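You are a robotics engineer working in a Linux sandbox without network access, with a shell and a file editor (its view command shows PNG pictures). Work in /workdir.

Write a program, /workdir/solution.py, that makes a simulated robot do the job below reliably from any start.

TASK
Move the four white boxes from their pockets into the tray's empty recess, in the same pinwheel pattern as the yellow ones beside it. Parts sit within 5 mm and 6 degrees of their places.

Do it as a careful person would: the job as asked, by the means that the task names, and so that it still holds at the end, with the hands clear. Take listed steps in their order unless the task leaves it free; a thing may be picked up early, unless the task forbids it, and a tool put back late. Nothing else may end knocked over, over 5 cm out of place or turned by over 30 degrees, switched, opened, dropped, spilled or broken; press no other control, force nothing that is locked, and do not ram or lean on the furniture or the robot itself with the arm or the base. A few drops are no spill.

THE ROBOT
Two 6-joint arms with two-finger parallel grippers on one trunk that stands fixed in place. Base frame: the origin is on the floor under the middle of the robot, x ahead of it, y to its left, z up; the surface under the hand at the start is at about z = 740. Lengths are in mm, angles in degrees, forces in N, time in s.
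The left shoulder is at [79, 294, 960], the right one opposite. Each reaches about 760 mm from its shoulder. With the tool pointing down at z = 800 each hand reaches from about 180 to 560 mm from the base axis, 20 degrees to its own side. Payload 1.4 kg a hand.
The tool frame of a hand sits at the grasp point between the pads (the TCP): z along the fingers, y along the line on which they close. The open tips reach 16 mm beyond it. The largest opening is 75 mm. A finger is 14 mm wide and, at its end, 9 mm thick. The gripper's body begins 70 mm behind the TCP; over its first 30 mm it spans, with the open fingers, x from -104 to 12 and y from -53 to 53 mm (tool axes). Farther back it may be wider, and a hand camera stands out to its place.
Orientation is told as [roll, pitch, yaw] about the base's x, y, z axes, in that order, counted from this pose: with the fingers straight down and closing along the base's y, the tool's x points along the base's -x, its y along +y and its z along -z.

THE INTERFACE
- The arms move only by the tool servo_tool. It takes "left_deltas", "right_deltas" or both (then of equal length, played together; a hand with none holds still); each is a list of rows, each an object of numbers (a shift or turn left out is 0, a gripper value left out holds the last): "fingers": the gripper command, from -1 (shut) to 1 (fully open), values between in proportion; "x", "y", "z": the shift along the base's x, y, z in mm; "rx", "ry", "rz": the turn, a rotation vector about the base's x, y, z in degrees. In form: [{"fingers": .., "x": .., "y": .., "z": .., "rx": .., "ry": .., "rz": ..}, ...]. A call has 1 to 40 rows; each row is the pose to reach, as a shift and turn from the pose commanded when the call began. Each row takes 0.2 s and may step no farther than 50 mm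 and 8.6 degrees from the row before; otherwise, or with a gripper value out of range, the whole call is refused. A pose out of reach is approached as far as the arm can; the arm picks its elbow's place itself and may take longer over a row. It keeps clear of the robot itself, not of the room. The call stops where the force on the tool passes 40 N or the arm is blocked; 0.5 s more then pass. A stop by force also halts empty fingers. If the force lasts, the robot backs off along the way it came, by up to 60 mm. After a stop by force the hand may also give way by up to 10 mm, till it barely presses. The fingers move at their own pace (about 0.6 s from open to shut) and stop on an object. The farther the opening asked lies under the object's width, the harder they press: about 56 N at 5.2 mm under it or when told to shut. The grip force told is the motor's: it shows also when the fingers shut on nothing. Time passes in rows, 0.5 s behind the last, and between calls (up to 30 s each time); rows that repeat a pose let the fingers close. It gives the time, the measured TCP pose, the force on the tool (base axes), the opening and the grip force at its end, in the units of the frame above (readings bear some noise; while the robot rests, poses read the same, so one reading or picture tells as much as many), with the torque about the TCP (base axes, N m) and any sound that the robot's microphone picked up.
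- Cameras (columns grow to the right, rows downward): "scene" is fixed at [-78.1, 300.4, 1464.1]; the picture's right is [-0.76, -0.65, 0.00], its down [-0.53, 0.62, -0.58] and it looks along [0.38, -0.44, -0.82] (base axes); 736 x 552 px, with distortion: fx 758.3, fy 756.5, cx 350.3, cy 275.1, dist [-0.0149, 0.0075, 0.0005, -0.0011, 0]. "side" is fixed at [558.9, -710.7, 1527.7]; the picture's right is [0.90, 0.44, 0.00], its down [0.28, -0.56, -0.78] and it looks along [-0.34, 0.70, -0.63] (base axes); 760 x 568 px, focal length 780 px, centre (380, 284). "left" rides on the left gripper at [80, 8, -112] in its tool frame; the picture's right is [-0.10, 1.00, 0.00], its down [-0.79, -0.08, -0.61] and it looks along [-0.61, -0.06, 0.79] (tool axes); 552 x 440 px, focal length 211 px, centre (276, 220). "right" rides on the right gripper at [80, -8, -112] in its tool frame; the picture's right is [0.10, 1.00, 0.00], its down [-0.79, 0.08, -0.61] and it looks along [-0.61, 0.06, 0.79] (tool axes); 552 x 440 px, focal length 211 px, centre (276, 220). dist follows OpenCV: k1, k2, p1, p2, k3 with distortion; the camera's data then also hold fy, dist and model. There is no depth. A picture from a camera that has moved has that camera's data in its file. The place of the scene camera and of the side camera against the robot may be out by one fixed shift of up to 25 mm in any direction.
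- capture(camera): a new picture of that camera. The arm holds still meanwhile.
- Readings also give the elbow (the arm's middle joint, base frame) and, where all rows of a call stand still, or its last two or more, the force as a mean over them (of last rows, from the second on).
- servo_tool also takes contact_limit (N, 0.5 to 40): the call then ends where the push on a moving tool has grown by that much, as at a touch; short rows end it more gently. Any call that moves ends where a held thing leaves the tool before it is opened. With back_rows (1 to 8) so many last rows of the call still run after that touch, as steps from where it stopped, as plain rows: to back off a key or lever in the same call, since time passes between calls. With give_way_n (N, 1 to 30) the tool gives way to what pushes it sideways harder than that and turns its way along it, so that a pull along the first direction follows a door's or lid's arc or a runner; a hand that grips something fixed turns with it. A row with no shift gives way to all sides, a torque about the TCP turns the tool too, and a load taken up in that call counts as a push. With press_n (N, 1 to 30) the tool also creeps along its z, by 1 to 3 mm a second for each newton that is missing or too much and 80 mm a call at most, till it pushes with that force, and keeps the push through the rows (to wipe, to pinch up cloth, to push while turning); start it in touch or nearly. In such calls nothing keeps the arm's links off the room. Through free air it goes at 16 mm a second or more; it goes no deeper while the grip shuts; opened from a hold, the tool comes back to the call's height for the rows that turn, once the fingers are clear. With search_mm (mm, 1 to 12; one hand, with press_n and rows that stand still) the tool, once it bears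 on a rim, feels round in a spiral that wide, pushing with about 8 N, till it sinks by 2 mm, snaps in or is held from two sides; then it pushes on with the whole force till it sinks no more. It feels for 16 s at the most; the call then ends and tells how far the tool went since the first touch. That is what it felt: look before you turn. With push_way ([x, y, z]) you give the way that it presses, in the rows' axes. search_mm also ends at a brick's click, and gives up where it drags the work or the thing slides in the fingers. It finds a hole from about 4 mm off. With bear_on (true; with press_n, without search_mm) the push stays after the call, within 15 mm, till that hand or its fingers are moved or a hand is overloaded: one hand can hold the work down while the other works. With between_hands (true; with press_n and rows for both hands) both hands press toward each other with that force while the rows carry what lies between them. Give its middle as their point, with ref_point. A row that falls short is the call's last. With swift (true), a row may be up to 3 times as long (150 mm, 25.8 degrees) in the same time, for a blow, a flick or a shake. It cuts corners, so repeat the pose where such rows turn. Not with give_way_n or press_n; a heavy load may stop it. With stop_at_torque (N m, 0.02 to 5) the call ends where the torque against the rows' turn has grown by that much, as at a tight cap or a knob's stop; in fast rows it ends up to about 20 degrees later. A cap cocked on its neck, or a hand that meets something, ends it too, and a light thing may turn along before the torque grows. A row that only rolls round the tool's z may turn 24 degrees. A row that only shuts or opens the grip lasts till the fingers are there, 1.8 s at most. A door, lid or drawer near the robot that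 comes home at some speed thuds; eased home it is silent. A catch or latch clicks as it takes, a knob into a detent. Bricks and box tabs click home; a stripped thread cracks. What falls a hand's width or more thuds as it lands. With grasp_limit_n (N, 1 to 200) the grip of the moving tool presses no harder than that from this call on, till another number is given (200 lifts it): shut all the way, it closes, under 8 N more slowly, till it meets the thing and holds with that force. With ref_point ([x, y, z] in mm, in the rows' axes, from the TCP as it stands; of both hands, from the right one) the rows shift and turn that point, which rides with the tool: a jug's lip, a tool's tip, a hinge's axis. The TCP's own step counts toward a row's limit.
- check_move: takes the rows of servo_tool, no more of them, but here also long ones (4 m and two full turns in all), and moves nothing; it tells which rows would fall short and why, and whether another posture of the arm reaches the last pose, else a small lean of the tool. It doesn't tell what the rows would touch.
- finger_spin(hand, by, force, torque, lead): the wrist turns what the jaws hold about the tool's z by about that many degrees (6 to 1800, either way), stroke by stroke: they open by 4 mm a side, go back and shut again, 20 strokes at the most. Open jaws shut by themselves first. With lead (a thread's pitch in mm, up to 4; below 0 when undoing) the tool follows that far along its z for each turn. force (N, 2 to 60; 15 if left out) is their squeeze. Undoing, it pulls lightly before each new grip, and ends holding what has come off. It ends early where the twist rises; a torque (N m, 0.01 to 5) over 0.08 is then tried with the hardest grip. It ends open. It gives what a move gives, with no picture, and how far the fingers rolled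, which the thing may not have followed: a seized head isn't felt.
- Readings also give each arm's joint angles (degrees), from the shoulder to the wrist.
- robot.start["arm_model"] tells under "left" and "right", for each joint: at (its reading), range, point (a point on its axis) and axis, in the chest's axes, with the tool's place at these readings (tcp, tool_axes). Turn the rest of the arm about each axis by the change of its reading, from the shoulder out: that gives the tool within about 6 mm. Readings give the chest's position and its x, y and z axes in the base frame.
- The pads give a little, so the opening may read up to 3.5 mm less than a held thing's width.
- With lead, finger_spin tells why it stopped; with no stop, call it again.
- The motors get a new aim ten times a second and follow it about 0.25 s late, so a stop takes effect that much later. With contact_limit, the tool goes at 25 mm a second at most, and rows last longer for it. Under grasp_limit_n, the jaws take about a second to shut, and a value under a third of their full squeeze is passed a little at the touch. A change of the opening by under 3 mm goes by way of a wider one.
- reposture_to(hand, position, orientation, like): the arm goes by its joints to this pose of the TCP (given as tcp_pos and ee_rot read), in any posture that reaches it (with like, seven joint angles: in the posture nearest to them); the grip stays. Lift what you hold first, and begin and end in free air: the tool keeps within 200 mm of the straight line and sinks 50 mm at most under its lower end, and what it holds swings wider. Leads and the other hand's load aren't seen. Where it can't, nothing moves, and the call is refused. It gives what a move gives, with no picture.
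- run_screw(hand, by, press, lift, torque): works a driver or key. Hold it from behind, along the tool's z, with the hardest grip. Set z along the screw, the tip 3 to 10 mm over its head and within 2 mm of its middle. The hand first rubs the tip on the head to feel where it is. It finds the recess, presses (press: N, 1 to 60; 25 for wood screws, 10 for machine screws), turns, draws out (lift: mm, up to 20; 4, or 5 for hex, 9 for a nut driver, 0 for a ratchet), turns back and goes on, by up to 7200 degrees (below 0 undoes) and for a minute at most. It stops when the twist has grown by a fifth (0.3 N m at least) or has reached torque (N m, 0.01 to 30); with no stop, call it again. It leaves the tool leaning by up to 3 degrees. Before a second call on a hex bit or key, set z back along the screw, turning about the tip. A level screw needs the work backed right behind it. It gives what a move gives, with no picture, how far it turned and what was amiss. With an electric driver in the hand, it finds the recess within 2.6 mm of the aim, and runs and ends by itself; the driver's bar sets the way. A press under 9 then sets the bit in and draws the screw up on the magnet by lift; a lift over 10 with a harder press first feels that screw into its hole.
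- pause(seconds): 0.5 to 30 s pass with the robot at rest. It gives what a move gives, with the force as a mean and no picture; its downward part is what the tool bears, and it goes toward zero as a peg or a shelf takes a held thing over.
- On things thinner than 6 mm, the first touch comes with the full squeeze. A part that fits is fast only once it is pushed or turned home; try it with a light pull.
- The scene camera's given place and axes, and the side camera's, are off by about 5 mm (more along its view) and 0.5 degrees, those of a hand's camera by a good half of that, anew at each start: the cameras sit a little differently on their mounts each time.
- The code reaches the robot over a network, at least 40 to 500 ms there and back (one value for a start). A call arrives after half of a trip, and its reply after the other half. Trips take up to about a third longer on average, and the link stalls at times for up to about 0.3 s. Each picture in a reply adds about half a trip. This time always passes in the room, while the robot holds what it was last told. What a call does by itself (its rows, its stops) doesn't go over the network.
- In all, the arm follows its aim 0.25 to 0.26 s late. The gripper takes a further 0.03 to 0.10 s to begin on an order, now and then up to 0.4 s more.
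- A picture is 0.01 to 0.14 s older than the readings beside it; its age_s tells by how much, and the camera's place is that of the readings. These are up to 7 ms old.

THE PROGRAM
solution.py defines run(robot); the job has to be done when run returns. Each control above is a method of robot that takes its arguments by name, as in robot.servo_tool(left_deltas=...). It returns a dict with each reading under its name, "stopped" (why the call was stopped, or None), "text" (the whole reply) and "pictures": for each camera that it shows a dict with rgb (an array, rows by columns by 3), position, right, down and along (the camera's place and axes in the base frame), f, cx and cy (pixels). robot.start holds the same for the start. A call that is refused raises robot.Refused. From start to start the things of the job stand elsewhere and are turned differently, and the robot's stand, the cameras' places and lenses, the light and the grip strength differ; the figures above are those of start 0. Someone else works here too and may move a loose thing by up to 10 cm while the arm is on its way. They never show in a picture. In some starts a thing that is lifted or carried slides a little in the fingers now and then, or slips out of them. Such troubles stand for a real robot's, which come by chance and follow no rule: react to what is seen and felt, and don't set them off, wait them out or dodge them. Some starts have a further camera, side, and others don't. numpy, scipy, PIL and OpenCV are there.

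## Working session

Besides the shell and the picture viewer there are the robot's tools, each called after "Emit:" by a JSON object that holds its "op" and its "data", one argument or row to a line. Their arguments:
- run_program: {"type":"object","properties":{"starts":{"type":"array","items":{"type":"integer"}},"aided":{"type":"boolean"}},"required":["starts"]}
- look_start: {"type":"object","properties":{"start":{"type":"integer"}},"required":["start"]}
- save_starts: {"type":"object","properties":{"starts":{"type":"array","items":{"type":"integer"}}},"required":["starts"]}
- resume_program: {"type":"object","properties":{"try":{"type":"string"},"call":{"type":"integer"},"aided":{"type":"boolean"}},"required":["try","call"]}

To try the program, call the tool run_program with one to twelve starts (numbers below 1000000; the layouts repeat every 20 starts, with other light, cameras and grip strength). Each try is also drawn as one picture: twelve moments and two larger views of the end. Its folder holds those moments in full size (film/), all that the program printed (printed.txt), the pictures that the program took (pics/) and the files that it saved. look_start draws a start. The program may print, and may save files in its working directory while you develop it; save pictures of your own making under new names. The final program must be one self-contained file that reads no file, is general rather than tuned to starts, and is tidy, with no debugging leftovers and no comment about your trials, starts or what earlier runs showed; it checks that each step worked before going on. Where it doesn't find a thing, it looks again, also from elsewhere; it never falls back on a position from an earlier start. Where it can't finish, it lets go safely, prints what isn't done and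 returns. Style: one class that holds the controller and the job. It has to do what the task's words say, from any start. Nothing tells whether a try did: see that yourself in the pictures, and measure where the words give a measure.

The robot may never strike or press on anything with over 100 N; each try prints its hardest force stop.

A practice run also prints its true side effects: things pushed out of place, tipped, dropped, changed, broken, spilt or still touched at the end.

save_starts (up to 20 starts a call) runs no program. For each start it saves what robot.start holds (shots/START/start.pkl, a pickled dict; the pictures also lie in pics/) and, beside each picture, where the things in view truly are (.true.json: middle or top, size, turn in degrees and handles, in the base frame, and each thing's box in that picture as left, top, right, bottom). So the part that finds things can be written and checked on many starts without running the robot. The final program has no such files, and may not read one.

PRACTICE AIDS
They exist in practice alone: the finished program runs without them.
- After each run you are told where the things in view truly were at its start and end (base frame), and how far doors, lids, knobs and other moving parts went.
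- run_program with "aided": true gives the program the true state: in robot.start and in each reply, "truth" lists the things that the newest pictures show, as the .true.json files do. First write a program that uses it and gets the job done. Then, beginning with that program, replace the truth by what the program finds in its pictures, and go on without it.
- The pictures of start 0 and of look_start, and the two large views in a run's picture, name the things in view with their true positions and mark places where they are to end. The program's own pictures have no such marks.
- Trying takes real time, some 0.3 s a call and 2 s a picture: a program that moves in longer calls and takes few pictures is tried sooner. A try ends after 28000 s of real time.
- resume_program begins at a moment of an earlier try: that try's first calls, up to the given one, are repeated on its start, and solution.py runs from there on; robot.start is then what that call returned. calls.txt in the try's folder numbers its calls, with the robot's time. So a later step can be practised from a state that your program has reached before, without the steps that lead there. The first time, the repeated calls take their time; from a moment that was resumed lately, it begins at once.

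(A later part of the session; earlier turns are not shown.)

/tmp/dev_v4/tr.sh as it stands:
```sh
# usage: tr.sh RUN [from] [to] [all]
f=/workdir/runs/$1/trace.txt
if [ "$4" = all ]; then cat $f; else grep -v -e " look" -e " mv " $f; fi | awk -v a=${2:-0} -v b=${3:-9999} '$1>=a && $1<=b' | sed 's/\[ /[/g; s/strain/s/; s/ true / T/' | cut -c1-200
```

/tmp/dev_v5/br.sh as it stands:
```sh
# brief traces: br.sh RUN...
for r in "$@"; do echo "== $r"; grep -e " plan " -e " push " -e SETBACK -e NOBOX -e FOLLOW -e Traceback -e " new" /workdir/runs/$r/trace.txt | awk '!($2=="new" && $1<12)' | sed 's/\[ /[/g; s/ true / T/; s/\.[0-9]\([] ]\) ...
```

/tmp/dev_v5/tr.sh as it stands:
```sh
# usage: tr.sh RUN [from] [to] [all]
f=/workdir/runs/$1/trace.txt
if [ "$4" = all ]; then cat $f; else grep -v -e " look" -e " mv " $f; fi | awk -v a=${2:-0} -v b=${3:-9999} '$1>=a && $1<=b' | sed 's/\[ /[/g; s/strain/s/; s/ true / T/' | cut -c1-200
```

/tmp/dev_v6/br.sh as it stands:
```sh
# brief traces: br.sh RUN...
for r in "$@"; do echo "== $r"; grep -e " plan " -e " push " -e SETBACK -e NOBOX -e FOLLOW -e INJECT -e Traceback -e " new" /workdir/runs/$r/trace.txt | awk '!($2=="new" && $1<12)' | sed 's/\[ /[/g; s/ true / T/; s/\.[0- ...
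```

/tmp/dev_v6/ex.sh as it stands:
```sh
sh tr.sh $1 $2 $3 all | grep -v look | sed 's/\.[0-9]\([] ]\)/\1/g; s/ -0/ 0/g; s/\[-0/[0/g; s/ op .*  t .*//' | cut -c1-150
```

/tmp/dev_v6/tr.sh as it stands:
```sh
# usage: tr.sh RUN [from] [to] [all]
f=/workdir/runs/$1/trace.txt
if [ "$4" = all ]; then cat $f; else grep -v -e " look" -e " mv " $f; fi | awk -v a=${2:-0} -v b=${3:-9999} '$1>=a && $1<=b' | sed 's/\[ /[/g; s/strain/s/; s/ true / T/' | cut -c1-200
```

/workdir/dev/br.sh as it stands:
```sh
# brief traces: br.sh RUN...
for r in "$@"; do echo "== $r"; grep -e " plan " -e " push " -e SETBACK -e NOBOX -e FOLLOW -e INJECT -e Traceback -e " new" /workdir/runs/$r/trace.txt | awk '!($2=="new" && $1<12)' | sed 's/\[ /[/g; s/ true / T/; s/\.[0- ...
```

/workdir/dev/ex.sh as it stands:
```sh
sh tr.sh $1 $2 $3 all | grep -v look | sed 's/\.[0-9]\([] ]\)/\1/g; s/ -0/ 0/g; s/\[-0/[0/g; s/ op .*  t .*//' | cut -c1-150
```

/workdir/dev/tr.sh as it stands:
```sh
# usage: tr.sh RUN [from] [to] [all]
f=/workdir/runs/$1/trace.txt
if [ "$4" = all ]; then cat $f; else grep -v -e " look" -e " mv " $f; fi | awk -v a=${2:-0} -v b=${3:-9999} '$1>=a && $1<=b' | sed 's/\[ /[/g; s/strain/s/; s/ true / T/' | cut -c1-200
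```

```bash
cd /workdir/dev; sh br.sh 021_start166 021_start167 | cut -c1-200
```

```text
== 021_start166
  3 plan right box [-142 -81 11 0 0 89] slot [83 -50 18 0 0 -90] grip [-0 -6 16 0 -35 90] 56 back 0 1 8 8.3s
 34 plan right box [-71 0 18 0 -1 0] slot [40 -35 18 0 0 0] grip [-5 0 16 0 -30 0] 28 back 0 0 7 5.8s
 50 SETBACK the box slipped out of the fingers
 55 new [-25 -17 23 0 0 0] 0.92 86 T[-25 -17 22] -90 0
 55 plan right box [-25 -17 23 0 0 0] slot [19 -35 23 0 0 0] grip [-4 0 16 0 -25 0] 28 back 21 1 7 3.4s
 70 INJECT tray [37 -45] 9.030246314112638
 75 SETBACK the tray was not where it had been
 93 new [-17 -105 23 -1 0 89] 0.93 70 T[-17 -106 22] -1 0
 93 plan right box [-70 -51 18 0 -1 0] slot [26 -78 18 0 0 90] grip [0 3 16 0 -20 -90] 56 back 0 0 10 5.2s
130 plan right box [-71 53 18 0 -1 0] slot [19 -35 23 0 0 0] grip [-0 -7 15 0 -40 90] 56 back 21 3 8 3.3s
154 INJECT tray [45 1] -2.1802885836878527
160 SETBACK the tray was not where it had been
164 push right axis 0 box [19 -37 21 0 3 0] way [-11 -3 24 0 -15 90] 0.4
184 plan right box [-17 -105 23 -1 0 89] slot [69 -93 18 0 0 180] grip [18 0 16 0 -25 180] 28 back 0 9 0 3.2s
198 NOBOX [-17 -104 23 0 0 -90] 0.28 15 T[-18 -106 22] -1 0
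198 SETBACK the box is not where it was
203 new [-17 -105 23 -1 0 89] 0.88 66 T[-18 -106 22] -1 0
203 plan right box [-17 -105 23 -1 0 89] slot [69 -93 18 0 0 180] grip [18 0 16 0 -25 180] 28 back 0 12 0 3.3s
217 NOBOX [-16 -104 22 1 1 -90] 0.21 6 T[-19 -105 22] -1 0
247 SETBACK the hand is held up
261 NOBOX [43 -36 18 0 -1 1] 0.48 26 T[38 -13 25] -22 90
261 new [-13 14 23 -2 0 90] 0.98 91 T[-14 15 22] 0 0
261 newSIDE [37 -13 26 0 -1 1] 0.85 76 T[38 -13 25] -22 90
261 plan right box [37 -13 26 0 -1 1] STAGE [-16 -105 26 0 0 90] grip [-19 0 16 0 -30 0] 28 back None 25 19 4.8s
277 NOBOX [38 -13 25 0 0 1] 1.00 20 T[38 -13 25] -12 90
295 new [-18 -106 25 11 4 86] 0.86 71 T[-19 -105 25] 6 90
295 plan right box [-18 -106 25 11 4 86] slot [69 -93 18 0 0 180] grip [18 0 16 0 -25 180] 28 back 0 20 3 3.7s
300 NOBOX [-18 -106 25 -11 -4 -93] 0.54 30 T[-19 -105 25] 6 90
300 SETBACK the box is not where it was
304 newSIDE [-18 -105 26 -1 -1 90] 0.92 77 T[-19 -105 25] 6 90
304 plan right box [-13 14 23 -2 0 90] slot [19 -35 23 0 0 0] grip [-0 -7 15 0 -40 90] 56 back 21 3 16 3.0s
341 push right axis 0 box [21 -37 21 0 3 0] way [-11 -4 24 0 -20 90] 0.4
367 SETBACK no way to take a box to a free place
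370 newSIDE [-18 -105 26 -1 -1 89] 0.95 69 T[-19 -105 25] -2 90
370 SETBACK no way to take a box to a free place
373 new [-18 -106 25 12 5 85] 0.93 77 T[-19 -105 25] -2 90
373 SETBACK no way to take a box to a free place
376 newSIDE [-18 -105 25 -1 0 89] 0.96 70 T[-19 -105 25] -2 90
376 SETBACK no way to take a box to a free place
379 newSIDE [-18 -105 26 -1 0 89] 0.96 70 T[-19 -105 25] -2 90
379 SETBACK no way to take a box to a free place
382 newSIDE [-18 -105 25 -2 0 89] 0.95 69 T[-19 -105 25] -2 90
382 SETBACK no way to take a box to a free place
385 new [-18 -106 25 12 4 86] 0.89 74 T[-19 -105 25] -2 90
385 SETBACK no way to take a box to a free place
388 newSIDE [-18 -105 26 -1 0 89] 0.95 69 T[-19 -105 25] -2 90
388 SETBACK no way to take a box to a free place
391 newSIDE [-18 -105 25 -1 0 89] 0.95 69 T[-19 -105 25] -2 90
391 SETBACK no way to take a box to a free place
394 newSIDE [-18 -105 26 -1 0 89] 0.93 68 T[-19 -105 25] -2 90
394 SETBACK no way to take a box to a free place
397 new [-18 -106 26 12 4 86] 0.93 77 T[-19 -105 25] -2 90
397 SETBACK no way to take a box to a free place
== 021_start167
  3 plan right box [-119 -204 11 0 0 150] slot [26 -78 18 0 0 90] grip [0 1 16 0 -10 -90] 56 back 0 0 5 8.3s
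 39 plan right box [-139 5 10 0 0 86] slot [40 -35 18 0 0 0] grip [0 1 16 0 5 90] 56 back 0 4 1 6.0s
 81 plan right box [-71 53 18 0 0 0] slot [83 -50 18 0 0 -90] grip [-0 -2 16 0 -15 90] 56 back 0 0 1 3.8s
117 plan right box [-71 -51 18 0 0 0] slot [90 -93 23 0 0 180] grip [0 2 16 0 -15 -90] 56 back 21 1 0 0.9s
148 push right axis 0 box [86 -91 21 0 2 -179] way [-11 3 24 0 -15 -90] 0.0
149 INJECT tray [1 -59] -5.628332357599941
151 NOBOX [86 -91 21 0 2 -179] 0.18 17 T[87 -91 21] -89 5
151 SETBACK the box is not where it was
159 SETBACK the tray was not where it had been
168 new [87 -90 18 0 0 1] 0.93 51 T[87 -91 21] -89 5
168 push right axis 0 box [87 -90 18 0 0 1] way [-11 3 24 0 -15 -90] 0.0
192 push right axis 1 box [14 -79 19 -1 0 89] way [-11 -3 24 0 -15 90] 0.0
193 INJECT tray [-17 5] -3.230625636630993
```

```bash
cd /workdir/dev; sh tr.sh 021_start167 165 212 all | cut -c1-200
```

```text
165 mv r 11 [-181.8 45.5 2.2 -0.1 19.1 0.5] -> [-94.9 -42.3 172.6 -0.3 -0.9 0.8] F [1.3 -0.2 0.8] op 75.2  t 302.0
166 look 0.90 297 tool [-93.3 -40.5 169.5 -0.0 -0.2 0.3] err [2.0 10.8 0.4 1.9 -2.9 -0.3]
167 mv r 8 [-6.2 -109.5 0.5 0.0 0.2 -0.3] -> [-104.0 -146.9 171.8 0.2 0.2 0.1] F [0.7 -0.4 0.2] op 75.2  t 313.6
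168 look 0.96 319 tool [-103.0 -148.9 172.2 -0.4 -0.2 0.3] err [3.0 8.8 0.8 1.3 -3.3 -0.0]
168 box [87.8 -90.6 18.1 0.3 0.1 1.8] 0.93 51 T[87 -91 21] -89.0 5
168 new [87.8 -90.6 18.1 0.3 0.1 1.8] 0.93 51 T[87 -91 21] -89.0 5
168 push right axis 0 box [87.8 -90.6 18.1 0.3 0.1 1.8] way [-11.0 3.2 24.7 0.0 -15.0 -90.0] 0.0
168 PUSH_HOME
169 mv r 3 [0 0 0 0 0 0] -> [-102.8 -149.7 172.0 -0.4 -0.1 0.2] F [0.3 -0.6 0.4] op 0.0  t 324.8
170 mv r 17 [229.3 57.0 -94.3 12.1 -11.3 89.3] -> [126.2 -95.3 78.5 -4.9 -12.7 90.8] F [0.1 0.1 -0.7] op 0.0  t 329.0
171 look 0.93 185 tool [126.7 -96.6 79.9 -4.4 -12.4 90.7] err [3.5 7.4 2.2 1.0 -2.9 -0.0]
171 box [86.6 -88.7 17.8 1.6 -2.1 2.6] 0.98 61 T[87 -91 21] -89.0 5
172 mv r 5 [-1.1 4.7 -19.2 2.5 4.3 0.3] -> [128.2 -90.9 62.1 -0.3 -15.2 90.4] F [-1.4 0.2 -0.1] op 0.0  t 333.9
173 look 0.87 171 tool [128.5 -91.1 61.1 -0.3 -15.1 90.4] err [3.8 7.2 1.2 0.8 -2.9 0.0]
173 box [86.4 -88.8 18.0 0.7 -1.8 3.1] 0.88 65 T[87 -91 21] -89.0 5
174 mv r 2 [-3.1 -0.8 0.0 -0.1 0.3 -0.3] -> [124.6 -93.0 57.8 0.2 -14.9 90.1] F [0.4 0.2 -0.7] op 0.0  t 335.2
175 look 0.89 171 tool [124.7 -93.1 57.8 0.3 -14.9 90.1] err [3.9 7.1 1.2 0.8 -2.9 0.0]
175 box [86.4 -88.9 18.2 0.7 -1.6 3.4] 0.93 62 T[87 -91 21] -89.0 5
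176 look 0.90 174 tool [124.8 -93.2 57.8 0.3 -14.9 90.1] err [3.9 7.0 1.2 0.8 -2.8 0.0]
176 box [86.5 -89.0 18.2 0.7 -1.6 3.4] 0.93 62 T[87 -91 21] -89.0 5
177 mv r 5 [0.7 1.0 -21.0 0.1 -0.3 -0.2] -> [126.4 -92.2 40.4 -0.0 -15.0 90.1] F [-1.2 -0.6 0.0] op 0.0  t 337.5
178 look 0.83 124 tool [126.5 -92.4 40.6 -0.1 -15.0 90.1] err [4.1 6.8 1.4 0.8 -2.9 0.0]
178 box [86.5 -88.3 18.2 1.5 -1.9 4.4] 0.90 65 T[87 -91 21] -89.0 5
179 mv r 2 [-1.1 1.0 -3.9 0.0 0.1 -0.1] -> [125.4 -92.8 36.9 -0.1 -15.1 90.1] F [0.8 -0.3 0.1] op 0.0  t 338.8
180 look 0.84 122 tool [125.4 -93.0 37.0 -0.1 -15.1 90.1] err [4.0 6.6 1.5 0.8 -2.9 -0.0]
180 box [86.0 -88.4 18.0 0.7 -1.5 3.5] 0.84 53 T[87 -91 21] -89.0 5
181 mv r 8 [-24.1 -3.2 -0.3 -0.1 0.1 -0.0] -> [102.4 -97.2 31.7 0.2 -15.0 89.8] F [1.3 0.3 0.6] op 0.0  t 341.3
182 look 0.81 114 tool [103.1 -98.5 31.6 0.2 -15.1 89.6] err [4.7 5.3 1.4 0.9 -2.9 -0.2]
183 mv r 4 [-5.8 2.3 5.1 -0.1 -0.2 0.3] -> [97.0 -96.1 36.0 0.2 -15.1 89.7] F [1.0 0.2 -0.7] op 0.0  t 342.9
184 look 0.89 132 tool [96.9 -96.4 36.1 0.3 -15.1 89.6] err [4.6 5.0 1.5 0.9 -2.8 -0.2]
185 mv r 2 [-3.7 0.3 0.6 -0.1 -0.3 0.3] -> [92.8 -95.2 37.0 -0.1 -15.1 89.9] F [0.2 0.5 -0.2] op 0.0  t 344.1
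186 look 0.90 138 tool [93.0 -94.9 36.9 -0.1 -15.1 89.9] err [4.8 5.2 1.4 0.9 -2.8 -0.3]
187 mv r 3 [6.5 0.0 0.0 -0.0 -0.0 0.0] -> [98.4 -93.6 41.4 -0.4 -15.3 90.0] F [-0.9 -0.3 -0.1] op 0.0  t 345.5
188 mv r 7 [0.0 0.0 34.0 0.0 0.0 0.0] -> [95.4 -94.8 68.5 0.5 -14.9 89.8] F [-0.7 0.1 -0.9] op 0.0  t 347.5
189 look 0.91 196 tool [95.2 -94.4 68.1 0.6 -15.0 89.8] err [4.6 5.6 1.0 1.0 -2.7 -0.2]
189 box [60.1 -90.7 18.6 -0.2 -0.3 179.2] 0.89 58 T[56 -90 18] -91.0 0
189 SURVEY
190 mv r 18 [-40.3 30.0 41.9 -12.2 11.3 -89.3] -> [56.4 -61.9 111.7 3.2 -2.0 -0.0] F [-1.4 0.0 0.3] op 0.0  t 352.9
191 mv r 3 [0 0 0 0 0 0] -> [56.5 -62.1 114.3 3.3 -1.9 -0.2] F [-1.1 -0.1 0.0] op 74.7  t 354.6
192 look 0.97 144 tool [53.5 -58.5 114.2 3.6 -2.6 0.1] err [1.6 9.2 0.9 1.3 -3.3 0.1]
192 box [14.7 -79.9 19.0 -1.6 0.8 89.0] 1.00 72 T[14 -79 22] -1.0 0
192 box [82.2 -48.4 18.1 0.7 0.1 -90.5] 0.98 44 T[82 -48 18] 180.0 0
192 box [39.3 -37.1 18.0 0.2 -0.3 0.0] 0.97 59 T[39 -37 18] 90.0 0
192 box [56.6 -90.7 17.9 -0.3 1.5 179.8] 0.94 58 T[56 -90 18] -91.0 0
192 push right axis 1 box [14.7 -79.9 19.0 -1.6 0.8 89.0] way [-11.0 -3.2 24.7 0.0 -15.0 90.0] 0.0
192 PUSH_HOME
193 mv r 3 [0 0 0 0 0 0] -> [53.3 -58.8 113.0 3.6 -2.5 0.0] F [0.9 1.1 0.8] op 0.2  t 360.1
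193 INJECT tray [-17.0 5.3] -3.230625636630993
194 mv r 17 [-63.5 -24.5 -35.3 7.0 -12.5 89.0] -> [13.3 -90.9 76.8 -4.2 -12.5 92.9] F [0.3 0.9 -0.2] op 0.2  t 364.2
195 look 0.88 224 tool [-6.2 -88.1 79.4 -3.6 -12.4 89.2] err [-17.8 12.9 3.5 1.2 -2.8 -3.4]
195 box [15.5 -77.4 18.9 -0.9 0.1 88.6] 0.93 57 T[14 -79 22] -1.0 0
196 mv r 5 [-2.9 7.8 -18.7 2.8 3.3 1.6] -> [-12.3 -78.7 64.1 -0.6 -15.4 90.9] F [-0.2 -0.5 -0.3] op 0.2  t 369.7
197 look 0.90 201 tool [-11.8 -78.5 64.2 -0.5 -15.4 91.1] err [-17.3 13.2 3.6 1.2 -2.6 -3.2]
197 box [15.9 -77.7 19.5 -1.0 -0.8 89.0] 0.87 39 T[14 -79 22] -1.0 0
198 mv r 2 [2.6 -2.5 0.0 -0.4 0.5 -0.9] -> [-7.4 -80.4 63.9 -0.1 -15.4 90.3] F [0.6 0.4 0.7] op 0.2  t 371.0
199 look 0.90 208 tool [-7.7 -80.3 63.6 -0.1 -15.4 90.3] err [-17.5 13.3 3.3 1.1 -2.6 -3.1]
199 box [15.5 -77.7 20.2 -0.9 -1.3 89.4] 1.00 66 T[14 -79 22] -1.0 0
200 look 0.89 205 tool [-7.7 -80.2 63.6 -0.1 -15.4 90.3] err [-17.5 13.4 3.3 1.1 -2.6 -3.1]
200 box [15.0 -79.4 22.3 0.4 -0.3 89.2] 0.99 66 T[14 -79 22] -1.0 0
201 mv r 6 [-2.4 -2.3 -26.9 -0.4 0.1 -0.3] -> [-8.0 -81.0 38.4 -0.1 -15.4 90.0] F [-0.1 0.3 -0.3] op 0.2  t 373.4
202 look 0.90 168 tool [-8.8 -80.5 38.4 -0.4 -15.4 90.1] err [-18.2 14.0 3.3 1.1 -2.9 -3.1]
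202 box [14.6 -78.7 22.1 0.5 -0.7 88.6] 0.79 50 T[14 -79 22] -1.0 0
203 mv r 6 [16.9 -2.0 -1.6 -0.4 0.4 0.0] -> [4.8 -83.3 35.1 0.2 -14.8 89.7] F [-1.2 -0.9 0.1] op 0.2  t 375.5
204 look 0.86 171 tool [4.6 -84.3 34.8 0.1 -14.7 89.6] err [-18.5 13.0 3.0 1.0 -2.9 -3.1]
205 mv r 3 [-9.5 0.5 0.0 -0.0 0.0 -0.0] -> [-3.2 -85.7 32.2 0.6 -14.5 89.7] F [-0.6 -0.3 -1.0] op 0.2  t 376.9
206 mv r 7 [0.0 0.0 34.0 -0.0 -0.0 0.0] -> [-3.5 -85.2 63.5 0.4 -14.6 89.8] F [0.7 0.3 -0.5] op 0.2  t 378.9
207 look 0.87 213 tool [-2.4 -86.0 63.2 0.5 -14.6 89.6] err [-17.4 12.1 2.7 1.0 -2.9 -3.4]
207 box [27.1 -78.5 19.1 5.7 -0.4 89.6] 0.93 79 T[26 -80 20] 0.0 7
207 SURVEY
208 mv r 17 [58.4 18.7 46.8 -11.2 11.7 -89.1] -> [55.4 -62.5 115.0 4.5 -2.0 -0.6] F [-0.6 -0.9 0.3] op 0.2  t 384.1
209 mv r 3 [0 0 0 0 0 0] -> [55.4 -62.7 115.4 4.3 -1.7 -0.7] F [-0.5 -0.3 0.2] op 75.0  t 385.6
210 look 0.94 147 tool [54.0 -63.6 113.8 4.6 -2.2 -0.5] err [-18.9 11.2 1.1 1.3 -3.4 -3.2]
210 box [26.7 -79.9 19.0 5.3 -0.6 90.2] 0.94 50 T[26 -80 20] 0.0 7
210 box [82.3 -48.2 17.9 0.7 -0.0 -90.5] 1.00 46 T[82 -48 18] 180.0 0
210 box [39.3 -37.2 18.0 0.2 -0.3 0.2] 0.93 54 T[39 -37 18] 90.0 0
210 box [69.7 -90.8 18.6 -0.4 1.6 -179.6] 0.98 40 T[70 -91 18] -90.0 0
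211 mv r 16 [-144.2 -252.7 126.2 -4.5 2.4 3.4] -> [-77.1 -322.4 237.1 0.3 0.7 2.6] F [-0.1 -0.1 -0.7] op 75.0  t 393.5
```

```bash
cd /workdir/dev; export OMP_NUM_THREADS=1 OPENBLAS_NUM_THREADS=1; sh ex.sh 021_start166 184 262 | cut -c1-190; python3 ov.py 021_start166 196 198 217 244
```

```text
184 box [43 -36 18 0 0 1] 0.85 53 T[42 -37 18] -89 0
184 box [27 -80 18 -2 0 90] 0.94 67 T[25 -80 18] -180 0
184 box [86 -50 18 1 0 -89] 0.95 58 T[85 -50 18] 180 0
184 PLAN
184 plan right box [-17 -105 23 -1 0 89] slot [69 -93 18 0 0 180] grip [18 0 16 0 -25 180] 28 back 0 9 0 3.2s
184 PICK
185 mv r 3 [0 0 0 0 0 0] -> [-13 -62 113 -1 -22 0] F [1 0 0]
186 mv r 16 [-4 -62 -29 3 -1 90] -> [-19 -123 87 -1 -24 90] F [-2 0 0]
188 mv r 2 [3 0 -3 2 0 0] -> [-15 -124 85 0 -24 89] F [-3 -1 0]
190 mv r 2 [-1 -1 -7 0 0 0] -> [-16 -124 79 0 -24 89] F [0 0 0]
191 box [-17 -104 22 0 0 -90] 0.96 53 T[-18 -106 22] -1 0
192 mv r 5 [0 1 -18 0 0 0] -> [-16 -124 60 0 -25 89] F [0 0 0]
193 box [-17 -104 22 0 0 -89] 0.95 54 T[-18 -106 22] -1 0
194 box [-17 -104 22 0 0 -89] 0.96 55 T[-18 -106 22] -1 0
195 mv r 5 [-1 2 -21 0 0 0] -> [-16 -122 37 0 -25 89] F [1 0 0]
196 box [-17 -104 23 0 0 -90] 0.63 33 T[-18 -106 22] -1 0
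197 mv r 2 [0 1 3 0 0 0] -> [-18 -123 36 0 -25 89] F [0 0 0]
198 NOBOX [-17 -104 23 0 0 -90] 0.28 15 T[-18 -106 22] -1 0
198 SETBACK the box is not where it was
198 RECOVER
198 LET_GO
199 mv r 2 [0 0 -2 0 0 0] -> [-18 -123 36 0 -25 89] F [1 0 0]
200 mv r 7 [0 0 34 0 0 0] -> [-21 -123 65 0 -24 89] F [0 0 0]
200 SURVEY
201 mv r 17 [6 59 44 -4 3 -90] -> [-12 -65 116 -2 -20 1] F [0 0 0]
202 mv r 3 [0 0 0 0 0 0] -> [-11 -65 115 -2 -20 0] F [0 0 0]
203 box [43 -36 18 0 -1 1] 0.91 53 T[42 -37 18] -89 0
203 box [26 -80 18 -1 0 90] 0.93 65 T[25 -80 18] -180 0
203 box [86 -50 18 1 0 -90] 0.90 54 T[85 -50 18] 180 0
203 box [-17 -105 23 -1 0 89] 0.88 66 T[-18 -106 22] -1 0
203 new [-17 -105 23 -1 0 89] 0.88 66 T[-18 -106 22] -1 0
203 PLAN
203 plan right box [-17 -105 23 -1 0 89] slot [69 -93 18 0 0 180] grip [18 0 16 0 -25 180] 28 back 0 12 0 3.3s
203 PICK
204 mv r 3 [0 0 0 0 0 0] -> [-11 -61 116 -1 -22 0] F [0 0 0]
205 mv r 16 [-7 -63 -32 2 -1 90] -> [-21 -123 82 -1 -23 90] F [-1 0 0]
207 mv r 2 [4 0 1 3 0 0] -> [-16 -124 85 0 -24 89] F [1 0 0]
209 mv r 2 [-1 0 -7 0 0 0] -> [-16 -124 81 0 -25 89] F [-1 0 0]
210 box [-17 -104 22 0 0 -90] 0.98 55 T[-18 -106 22] -1 0
211 mv r 5 [0 0 -21 0 0 0] -> [-16 -124 59 0 -25 89] F [0 0 0]
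212 box [-17 -104 22 0 0 -90] 1.00 57 T[-18 -106 22] -1 0
213 box [-17 -104 22 0 0 -90] 1.00 57 T[-18 -106 22] -1 0
214 mv r 5 [0 1 -20 0 0 0] -> [-17 -122 37 0 -25 89] F [0 0 0]
215 box [-16 -104 22 1 1 -90] 0.79 50 T[-18 -106 22] -1 0
216 mv r 3 [0 0 0 0 0 0] -> [-17 -124 37 0 -25 89] F [0 0 1]
217 NOBOX [-16 -104 22 1 1 -90] 0.21 6 T[-19 -105 22] -1 0
218 mv r 5 [0 0 20 0 0 0] -> [-21 -125 47 1 -24 89] F [0 -1 -1]
218 PLACE
219 mv r 2 [0 0 -4 0 0 0] -> [-20 -125 47 1 -25 89] F [0 0 0]
220 mv r 20 [74 28 25 -2 0 -89] -> [55 -98 78 -2 -23 1] F [0 -1 0]
221 held [76 -96 63 1 1 -179] 0.58 33 [0 0 0 0 0 0] s [0 0 0] T[67 -95 51] -92 32
222 mv r 4 [-1 0 -15 1 1 0] -> [54 -96 61 0 -23 0] F [-1 0 0]
223 held [74 -94 46 0 0 179] 0.66 37 [0 0 0 0 0 0] s [0 0 1] T[64 -93 34] -93 34
224 mv r 2 [0 -3 0 0 0 0] -> [54 -95 61 0 -23 0] F [1 0 1]
225 held [74 -95 45 0 0 -179] 0.44 22 [0 0 0 0 0 0] s [0 -2 0] T[65 -93 33] -92 34
226 mv r 4 [0 -2 -17 0 0 0] -> [61 -94 58 0 -25 0] F [0 -1 4]
227 held [81 -93 45 0 2 -179] 0.46 26 [0 0 0 0 0 0] s [-7 -5 -14] T[73 -92 33] -92 32
228 mv r 5 [0 0 20 0 0 0] -> [56 -94 61 0 -24 0] F [0 0 0]
229 held [77 -95 46 0 0 -180] 0.57 35 [0 0 0 0 0 0] s [-3 -4 4] T[68 -93 33] -92 33
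230 mv r 2 [0 -4 0 0 0 0] -> [54 -97 63 0 -22 0] F [0 0 -1]
231 held [74 -97 47 0 0 -179] 0.44 28 [0 0 0 0 0 0] s [-1 -6 1] T[65 -95 35] -92 34
232 mv r 5 [2 -2 -20 0 0 0] -> [61 -96 59 0 -24 0] F [-1 0 4]
233 held [82 -96 45 0 1 179] 0.47 27 [0 0 0 0 0 0] s [-6 -8 -15] T[73 -95 33] -92 33
234 mv r 5 [0 0 21 0 0 0] -> [57 -96 64 0 -23 0] F [0 0 0]
235 held [77 -96 48 0 0 180] 0.51 32 [0 0 0 0 0 0] s [-3 -8 2] T[69 -95 35] -92 34
236 mv r 2 [0 -4 -3 0 0 0] -> [57 -97 63 0 -23 0] F [0 0 -1]
237 held [77 -97 48 0 0 -179] 0.42 21 [0 0 0 0 0 0] s [-2 -12 0] T[68 -95 35] -92 34
238 mv r 2 [0 -4 -3 0 0 0] -> [57 -97 62 0 -23 0] F [-4 0 0]
239 held [77 -97 47 0 0 -179] 0.42 21 [0 0 0 0 0 0] s [-1 -15 -2] T[69 -95 34] -92 34
240 mv r 2 [0 -4 -2 0 0 0] -> [58 -96 61 0 -23 0] F [0 2 2]
241 held [78 -97 45 0 0 -179] 0.46 23 [0 0 0 0 0 0] s [-2 -19 -3] T[69 -95 33] -92 34
242 mv r 2 [0 -4 0 0 0 0] -> [58 -97 61 0 -23 0] F [0 2 2]
243 held [78 -97 45 0 0 -179] 0.46 28 [0 0 0 0 0 0] s [-2 -23 -4] T[69 -95 33] -92 34
244 mv r 2 [0 -4 0 0 0 0] -> [58 -96 60 0 -23 0] F [0 3 0]
245 held [78 -97 45 0 0 -179] 0.43 26 [0 0 0 0 0 0] s [-2 -27 -4] T[70 -95 33] -92 34
246 mv r 2 [0 -4 0 0 0 0] -> [58 -97 61 0 -23 0] F [0 3 0]
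247 mv r 5 [1 28 2 0 0 0] -> [59 -91 61 -2 -22 0] F [0 0 0]
247 SETBACK the hand is held up
247 RECOVER
247 SET_ASIDE
248 mv r 2 [0 0 5 0 0 0] -> [59 -91 62 -2 -22 0] F [-1 1 0]
248 SET_DOWN
249 mv r 20 [-75 86 13 2 0 91] -> [-12 -11 85 -4 -21 91] F [0 0 0]
250 held [-8 0 69 2 -2 -91] 0.54 31 [0 0 0 0 0 0] s [0 0 0] T[-11 -8 56] -2 37
251 mv r 5 [-6 13 -18 2 2 1] -> [-16 -5 65 0 -23 89] F [0 -1 1]
252 held [-16 14 49 0 0 -90] 0.59 38 [0 0 0 0 0 0] s [0 0 1] T[-19 6 36] -1 34
253 mv r 4 [0 0 -17 0 0 0] -> [-12 0 62 -1 -24 90] F [0 -1 8]
254 held [-11 19 48 1 1 -89] 0.52 34 [0 0 0 0 0 0] s [-4 -4 -13] T[-14 11 35] -1 33
254 RELEASE
255 mv r 2 [2 2 5 0 0 0] -> [-11 0 63 0 -24 90] F [-1 0 4]
256 mv r 3 [0 0 0 0 0 0] -> [-15 -1 51 0 -24 90] F [0 0 0]
257 mv r 7 [0 0 34 0 0 0] -> [-20 -2 72 1 -23 89] F [0 0 0]
257 SURVEY
258 mv r 4 [-1 0 -16 0 0 0] -> [-21 -1 62 1 -23 89] F [0 0 0]
259 mv r 17 [5 -62 47 -3 2 -90] -> [-17 -63 104 -1 -19 1] F [0 0 0]
260 mv r 3 [0 0 0 0 0 0] -> [-16 -62 105 -1 -20 1] F [-1 0 0]
261 NOBOX [43 -36 18 0 -1 1] 0.48 26 T[38 -13 25] -22 90
261 box [26 -80 18 -2 0 90] 0.95 76 T[25 -80 18] 180 0
261 box [86 -48 18 2 0 -89] 0.90 72 T[85 -48 18] -180 0
261 box [-13 14 23 -2 0 90] 0.98 91 T[-14 15 22] 0 0
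261 box [37 -13 26 0 -1 1] 0.85 76 T[38 -13 25] -22 90
261 new [-13 14 23 -2 0 90] 0.98 91 T[-14 15 22] 0 0
261 newSIDE [37 -13 26 0 -1 1] 0.85 76 T[38 -13 25] -22 90
261 PLAN
261 plan right box [37 -13 26 0 -1 1] STAGE [-16 -105 26 0 0 90] grip [-19 0 16 0 -30 0] 28 back None 25 19 4.8s
261 PICK
262 mv r 3 [0 0 0 0 0 0] -> [-19 -56 107 0 -21 0] F [0 0 0]Traceback (most recent call last):
  File "/workdir/dev/ov.py", line 22, in <module>
    v=view_of(P,log,i); r=log[i][2]
  File "/workdir/dev/ov.py", line 9, in view_of
    r=log[i][2]; d=r['dbg']; h=d['hand']; P.hand=h; P.arms[h].mount=d['mount']; P.tray=d['base']
                   ~^^^^^^^
KeyError: 'dbg'
```

```bash
cd /workdir/dev; sh tr.sh 021_start167 148 164 all | cut -c1-200
```

```text
148 look 0.98 145 tool [53.7 -61.5 113.9 3.8 -3.0 0.1] err [1.9 16.1 0.5 1.4 -3.3 -0.0]
148 box [24.5 -80.4 17.5 2.8 0.1 90.2] 0.98 65 T[23 -80 20] 0.0 8
148 box [82.2 -48.3 17.8 0.7 -0.3 -90.7] 1.00 59 T[82 -48 18] 180.0 0
148 box [39.2 -37.4 17.9 -0.2 -0.6 0.1] 1.00 54 T[39 -37 18] 90.0 0
148 box [86.0 -91.7 21.6 -0.2 2.3 -179.2] 0.79 57 T[87 -91 21] -89.0 5
148 push right axis 0 box [86.0 -91.7 21.6 -0.2 2.3 -179.2] way [-11.0 3.2 24.7 0.0 -15.0 -90.0] 0.0
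148 PUSH_HOME
149 mv r 3 [0 0 0 0 0 0] -> [53.7 -61.1 113.9 3.7 -3.0 -0.3] F [0.4 -0.5 0.4] op 0.1  t 251.0
149 INJECT tray [1.0 -59.2] -5.628332357599941
150 mv r 17 [71.4 -33.5 -36.2 6.5 -12.2 89.3] -> [126.8 -22.3 79.9 -5.0 -12.9 95.9] F [-0.2 0.3 0.3] op 0.1  t 255.1
151 look 0.75 146 tool [127.1 -43.3 81.7 -4.5 -12.5 90.1] err [0.2 -4.8 2.3 0.8 -2.9 -5.7]
151 NOBOX [86.0 -91.7 21.6 -0.2 2.3 -179.2] 0.18 17 T[87 -91 21] -89.0 5
151 SETBACK the box is not where it was
151 RECOVER
151 LET_GO
152 mv r 3 [0 0 0 0 0 0] -> [127.4 -43.7 81.7 -4.4 -12.7 90.0] F [-0.7 0.1 0.5] op 17.0  t 260.4
153 mv r 2 [0.0 0.0 5.0 0.0 -0.0 -0.0] -> [125.9 -44.4 81.7 -4.1 -12.6 89.9] F [-0.3 0.1 0.1] op 17.0  t 261.4
153 SURVEY
154 mv r 17 [-72.4 -13.1 28.3 -5.4 13.7 -89.0] -> [56.6 -64.1 110.8 4.6 -2.3 0.4] F [1.5 0.3 0.2] op 17.0  t 265.7
155 mv r 3 [0 0 0 0 0 0] -> [54.9 -64.8 111.8 4.8 -2.2 -0.0] F [-0.6 1.0 -0.3] op 75.2  t 267.3
156 REGAIN_TRAY
157 mv r 3 [0.0 0.0 8.2 0.0 0.0 0.0] -> [54.4 -65.1 117.4 4.7 -1.8 -0.0] F [-0.9 -0.3 -0.4] op 75.2  t 275.3
159 SETBACK the tray was not where it had been
159 RECOVER
159 LET_GO
160 mv r 2 [0.0 0.0 5.0 0.0 0.0 0.0] -> [50.9 -109.6 120.8 4.7 -2.5 0.0] F [-0.2 -0.4 -1.2] op 75.2  t 284.6
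160 SURVEY
161 mv r 5 [3.9 45.4 -10.8 -4.7 2.5 -0.1] -> [57.2 -65.8 115.6 0.6 -0.8 -0.5] F [-0.7 -0.1 -0.1] op 75.2  t 286.4
162 look 0.85 140 tool [57.4 -65.6 115.1 1.1 -0.7 -0.8] err [2.5 7.6 0.2 1.4 -3.4 -0.3]
162 box [24.5 -80.4 17.4 2.3 0.4 89.7] 0.95 59 T[23 -80 20] 0.0 8
162 box [82.2 -48.2 17.8 0.8 -0.3 -90.5] 1.00 62 T[82 -48 18] 180.0 0
162 box [39.2 -37.3 17.8 0.2 -0.4 0.3] 0.96 55 T[39 -37 18] 90.0 0
163 mv r 6 [28.7 -25.9 54.9 -1.1 -19.3 0.6] -> [83.7 -87.9 164.5 -0.2 -18.9 -0.9] F [1.9 0.1 -0.7] op 75.2  t 292.6
164 look 0.86 130 tool [81.6 -86.4 167.8 0.1 -19.1 -0.5] err [0.4 9.0 3.5 1.7 -3.6 0.2]
```

```bash
cd /workdir/dev; export OMP_NUM_THREADS=1 OPENBLAS_NUM_THREADS=1; python3 ov.py 021_start166 196 198 215 217 221 225
```

```text
(no output)
```

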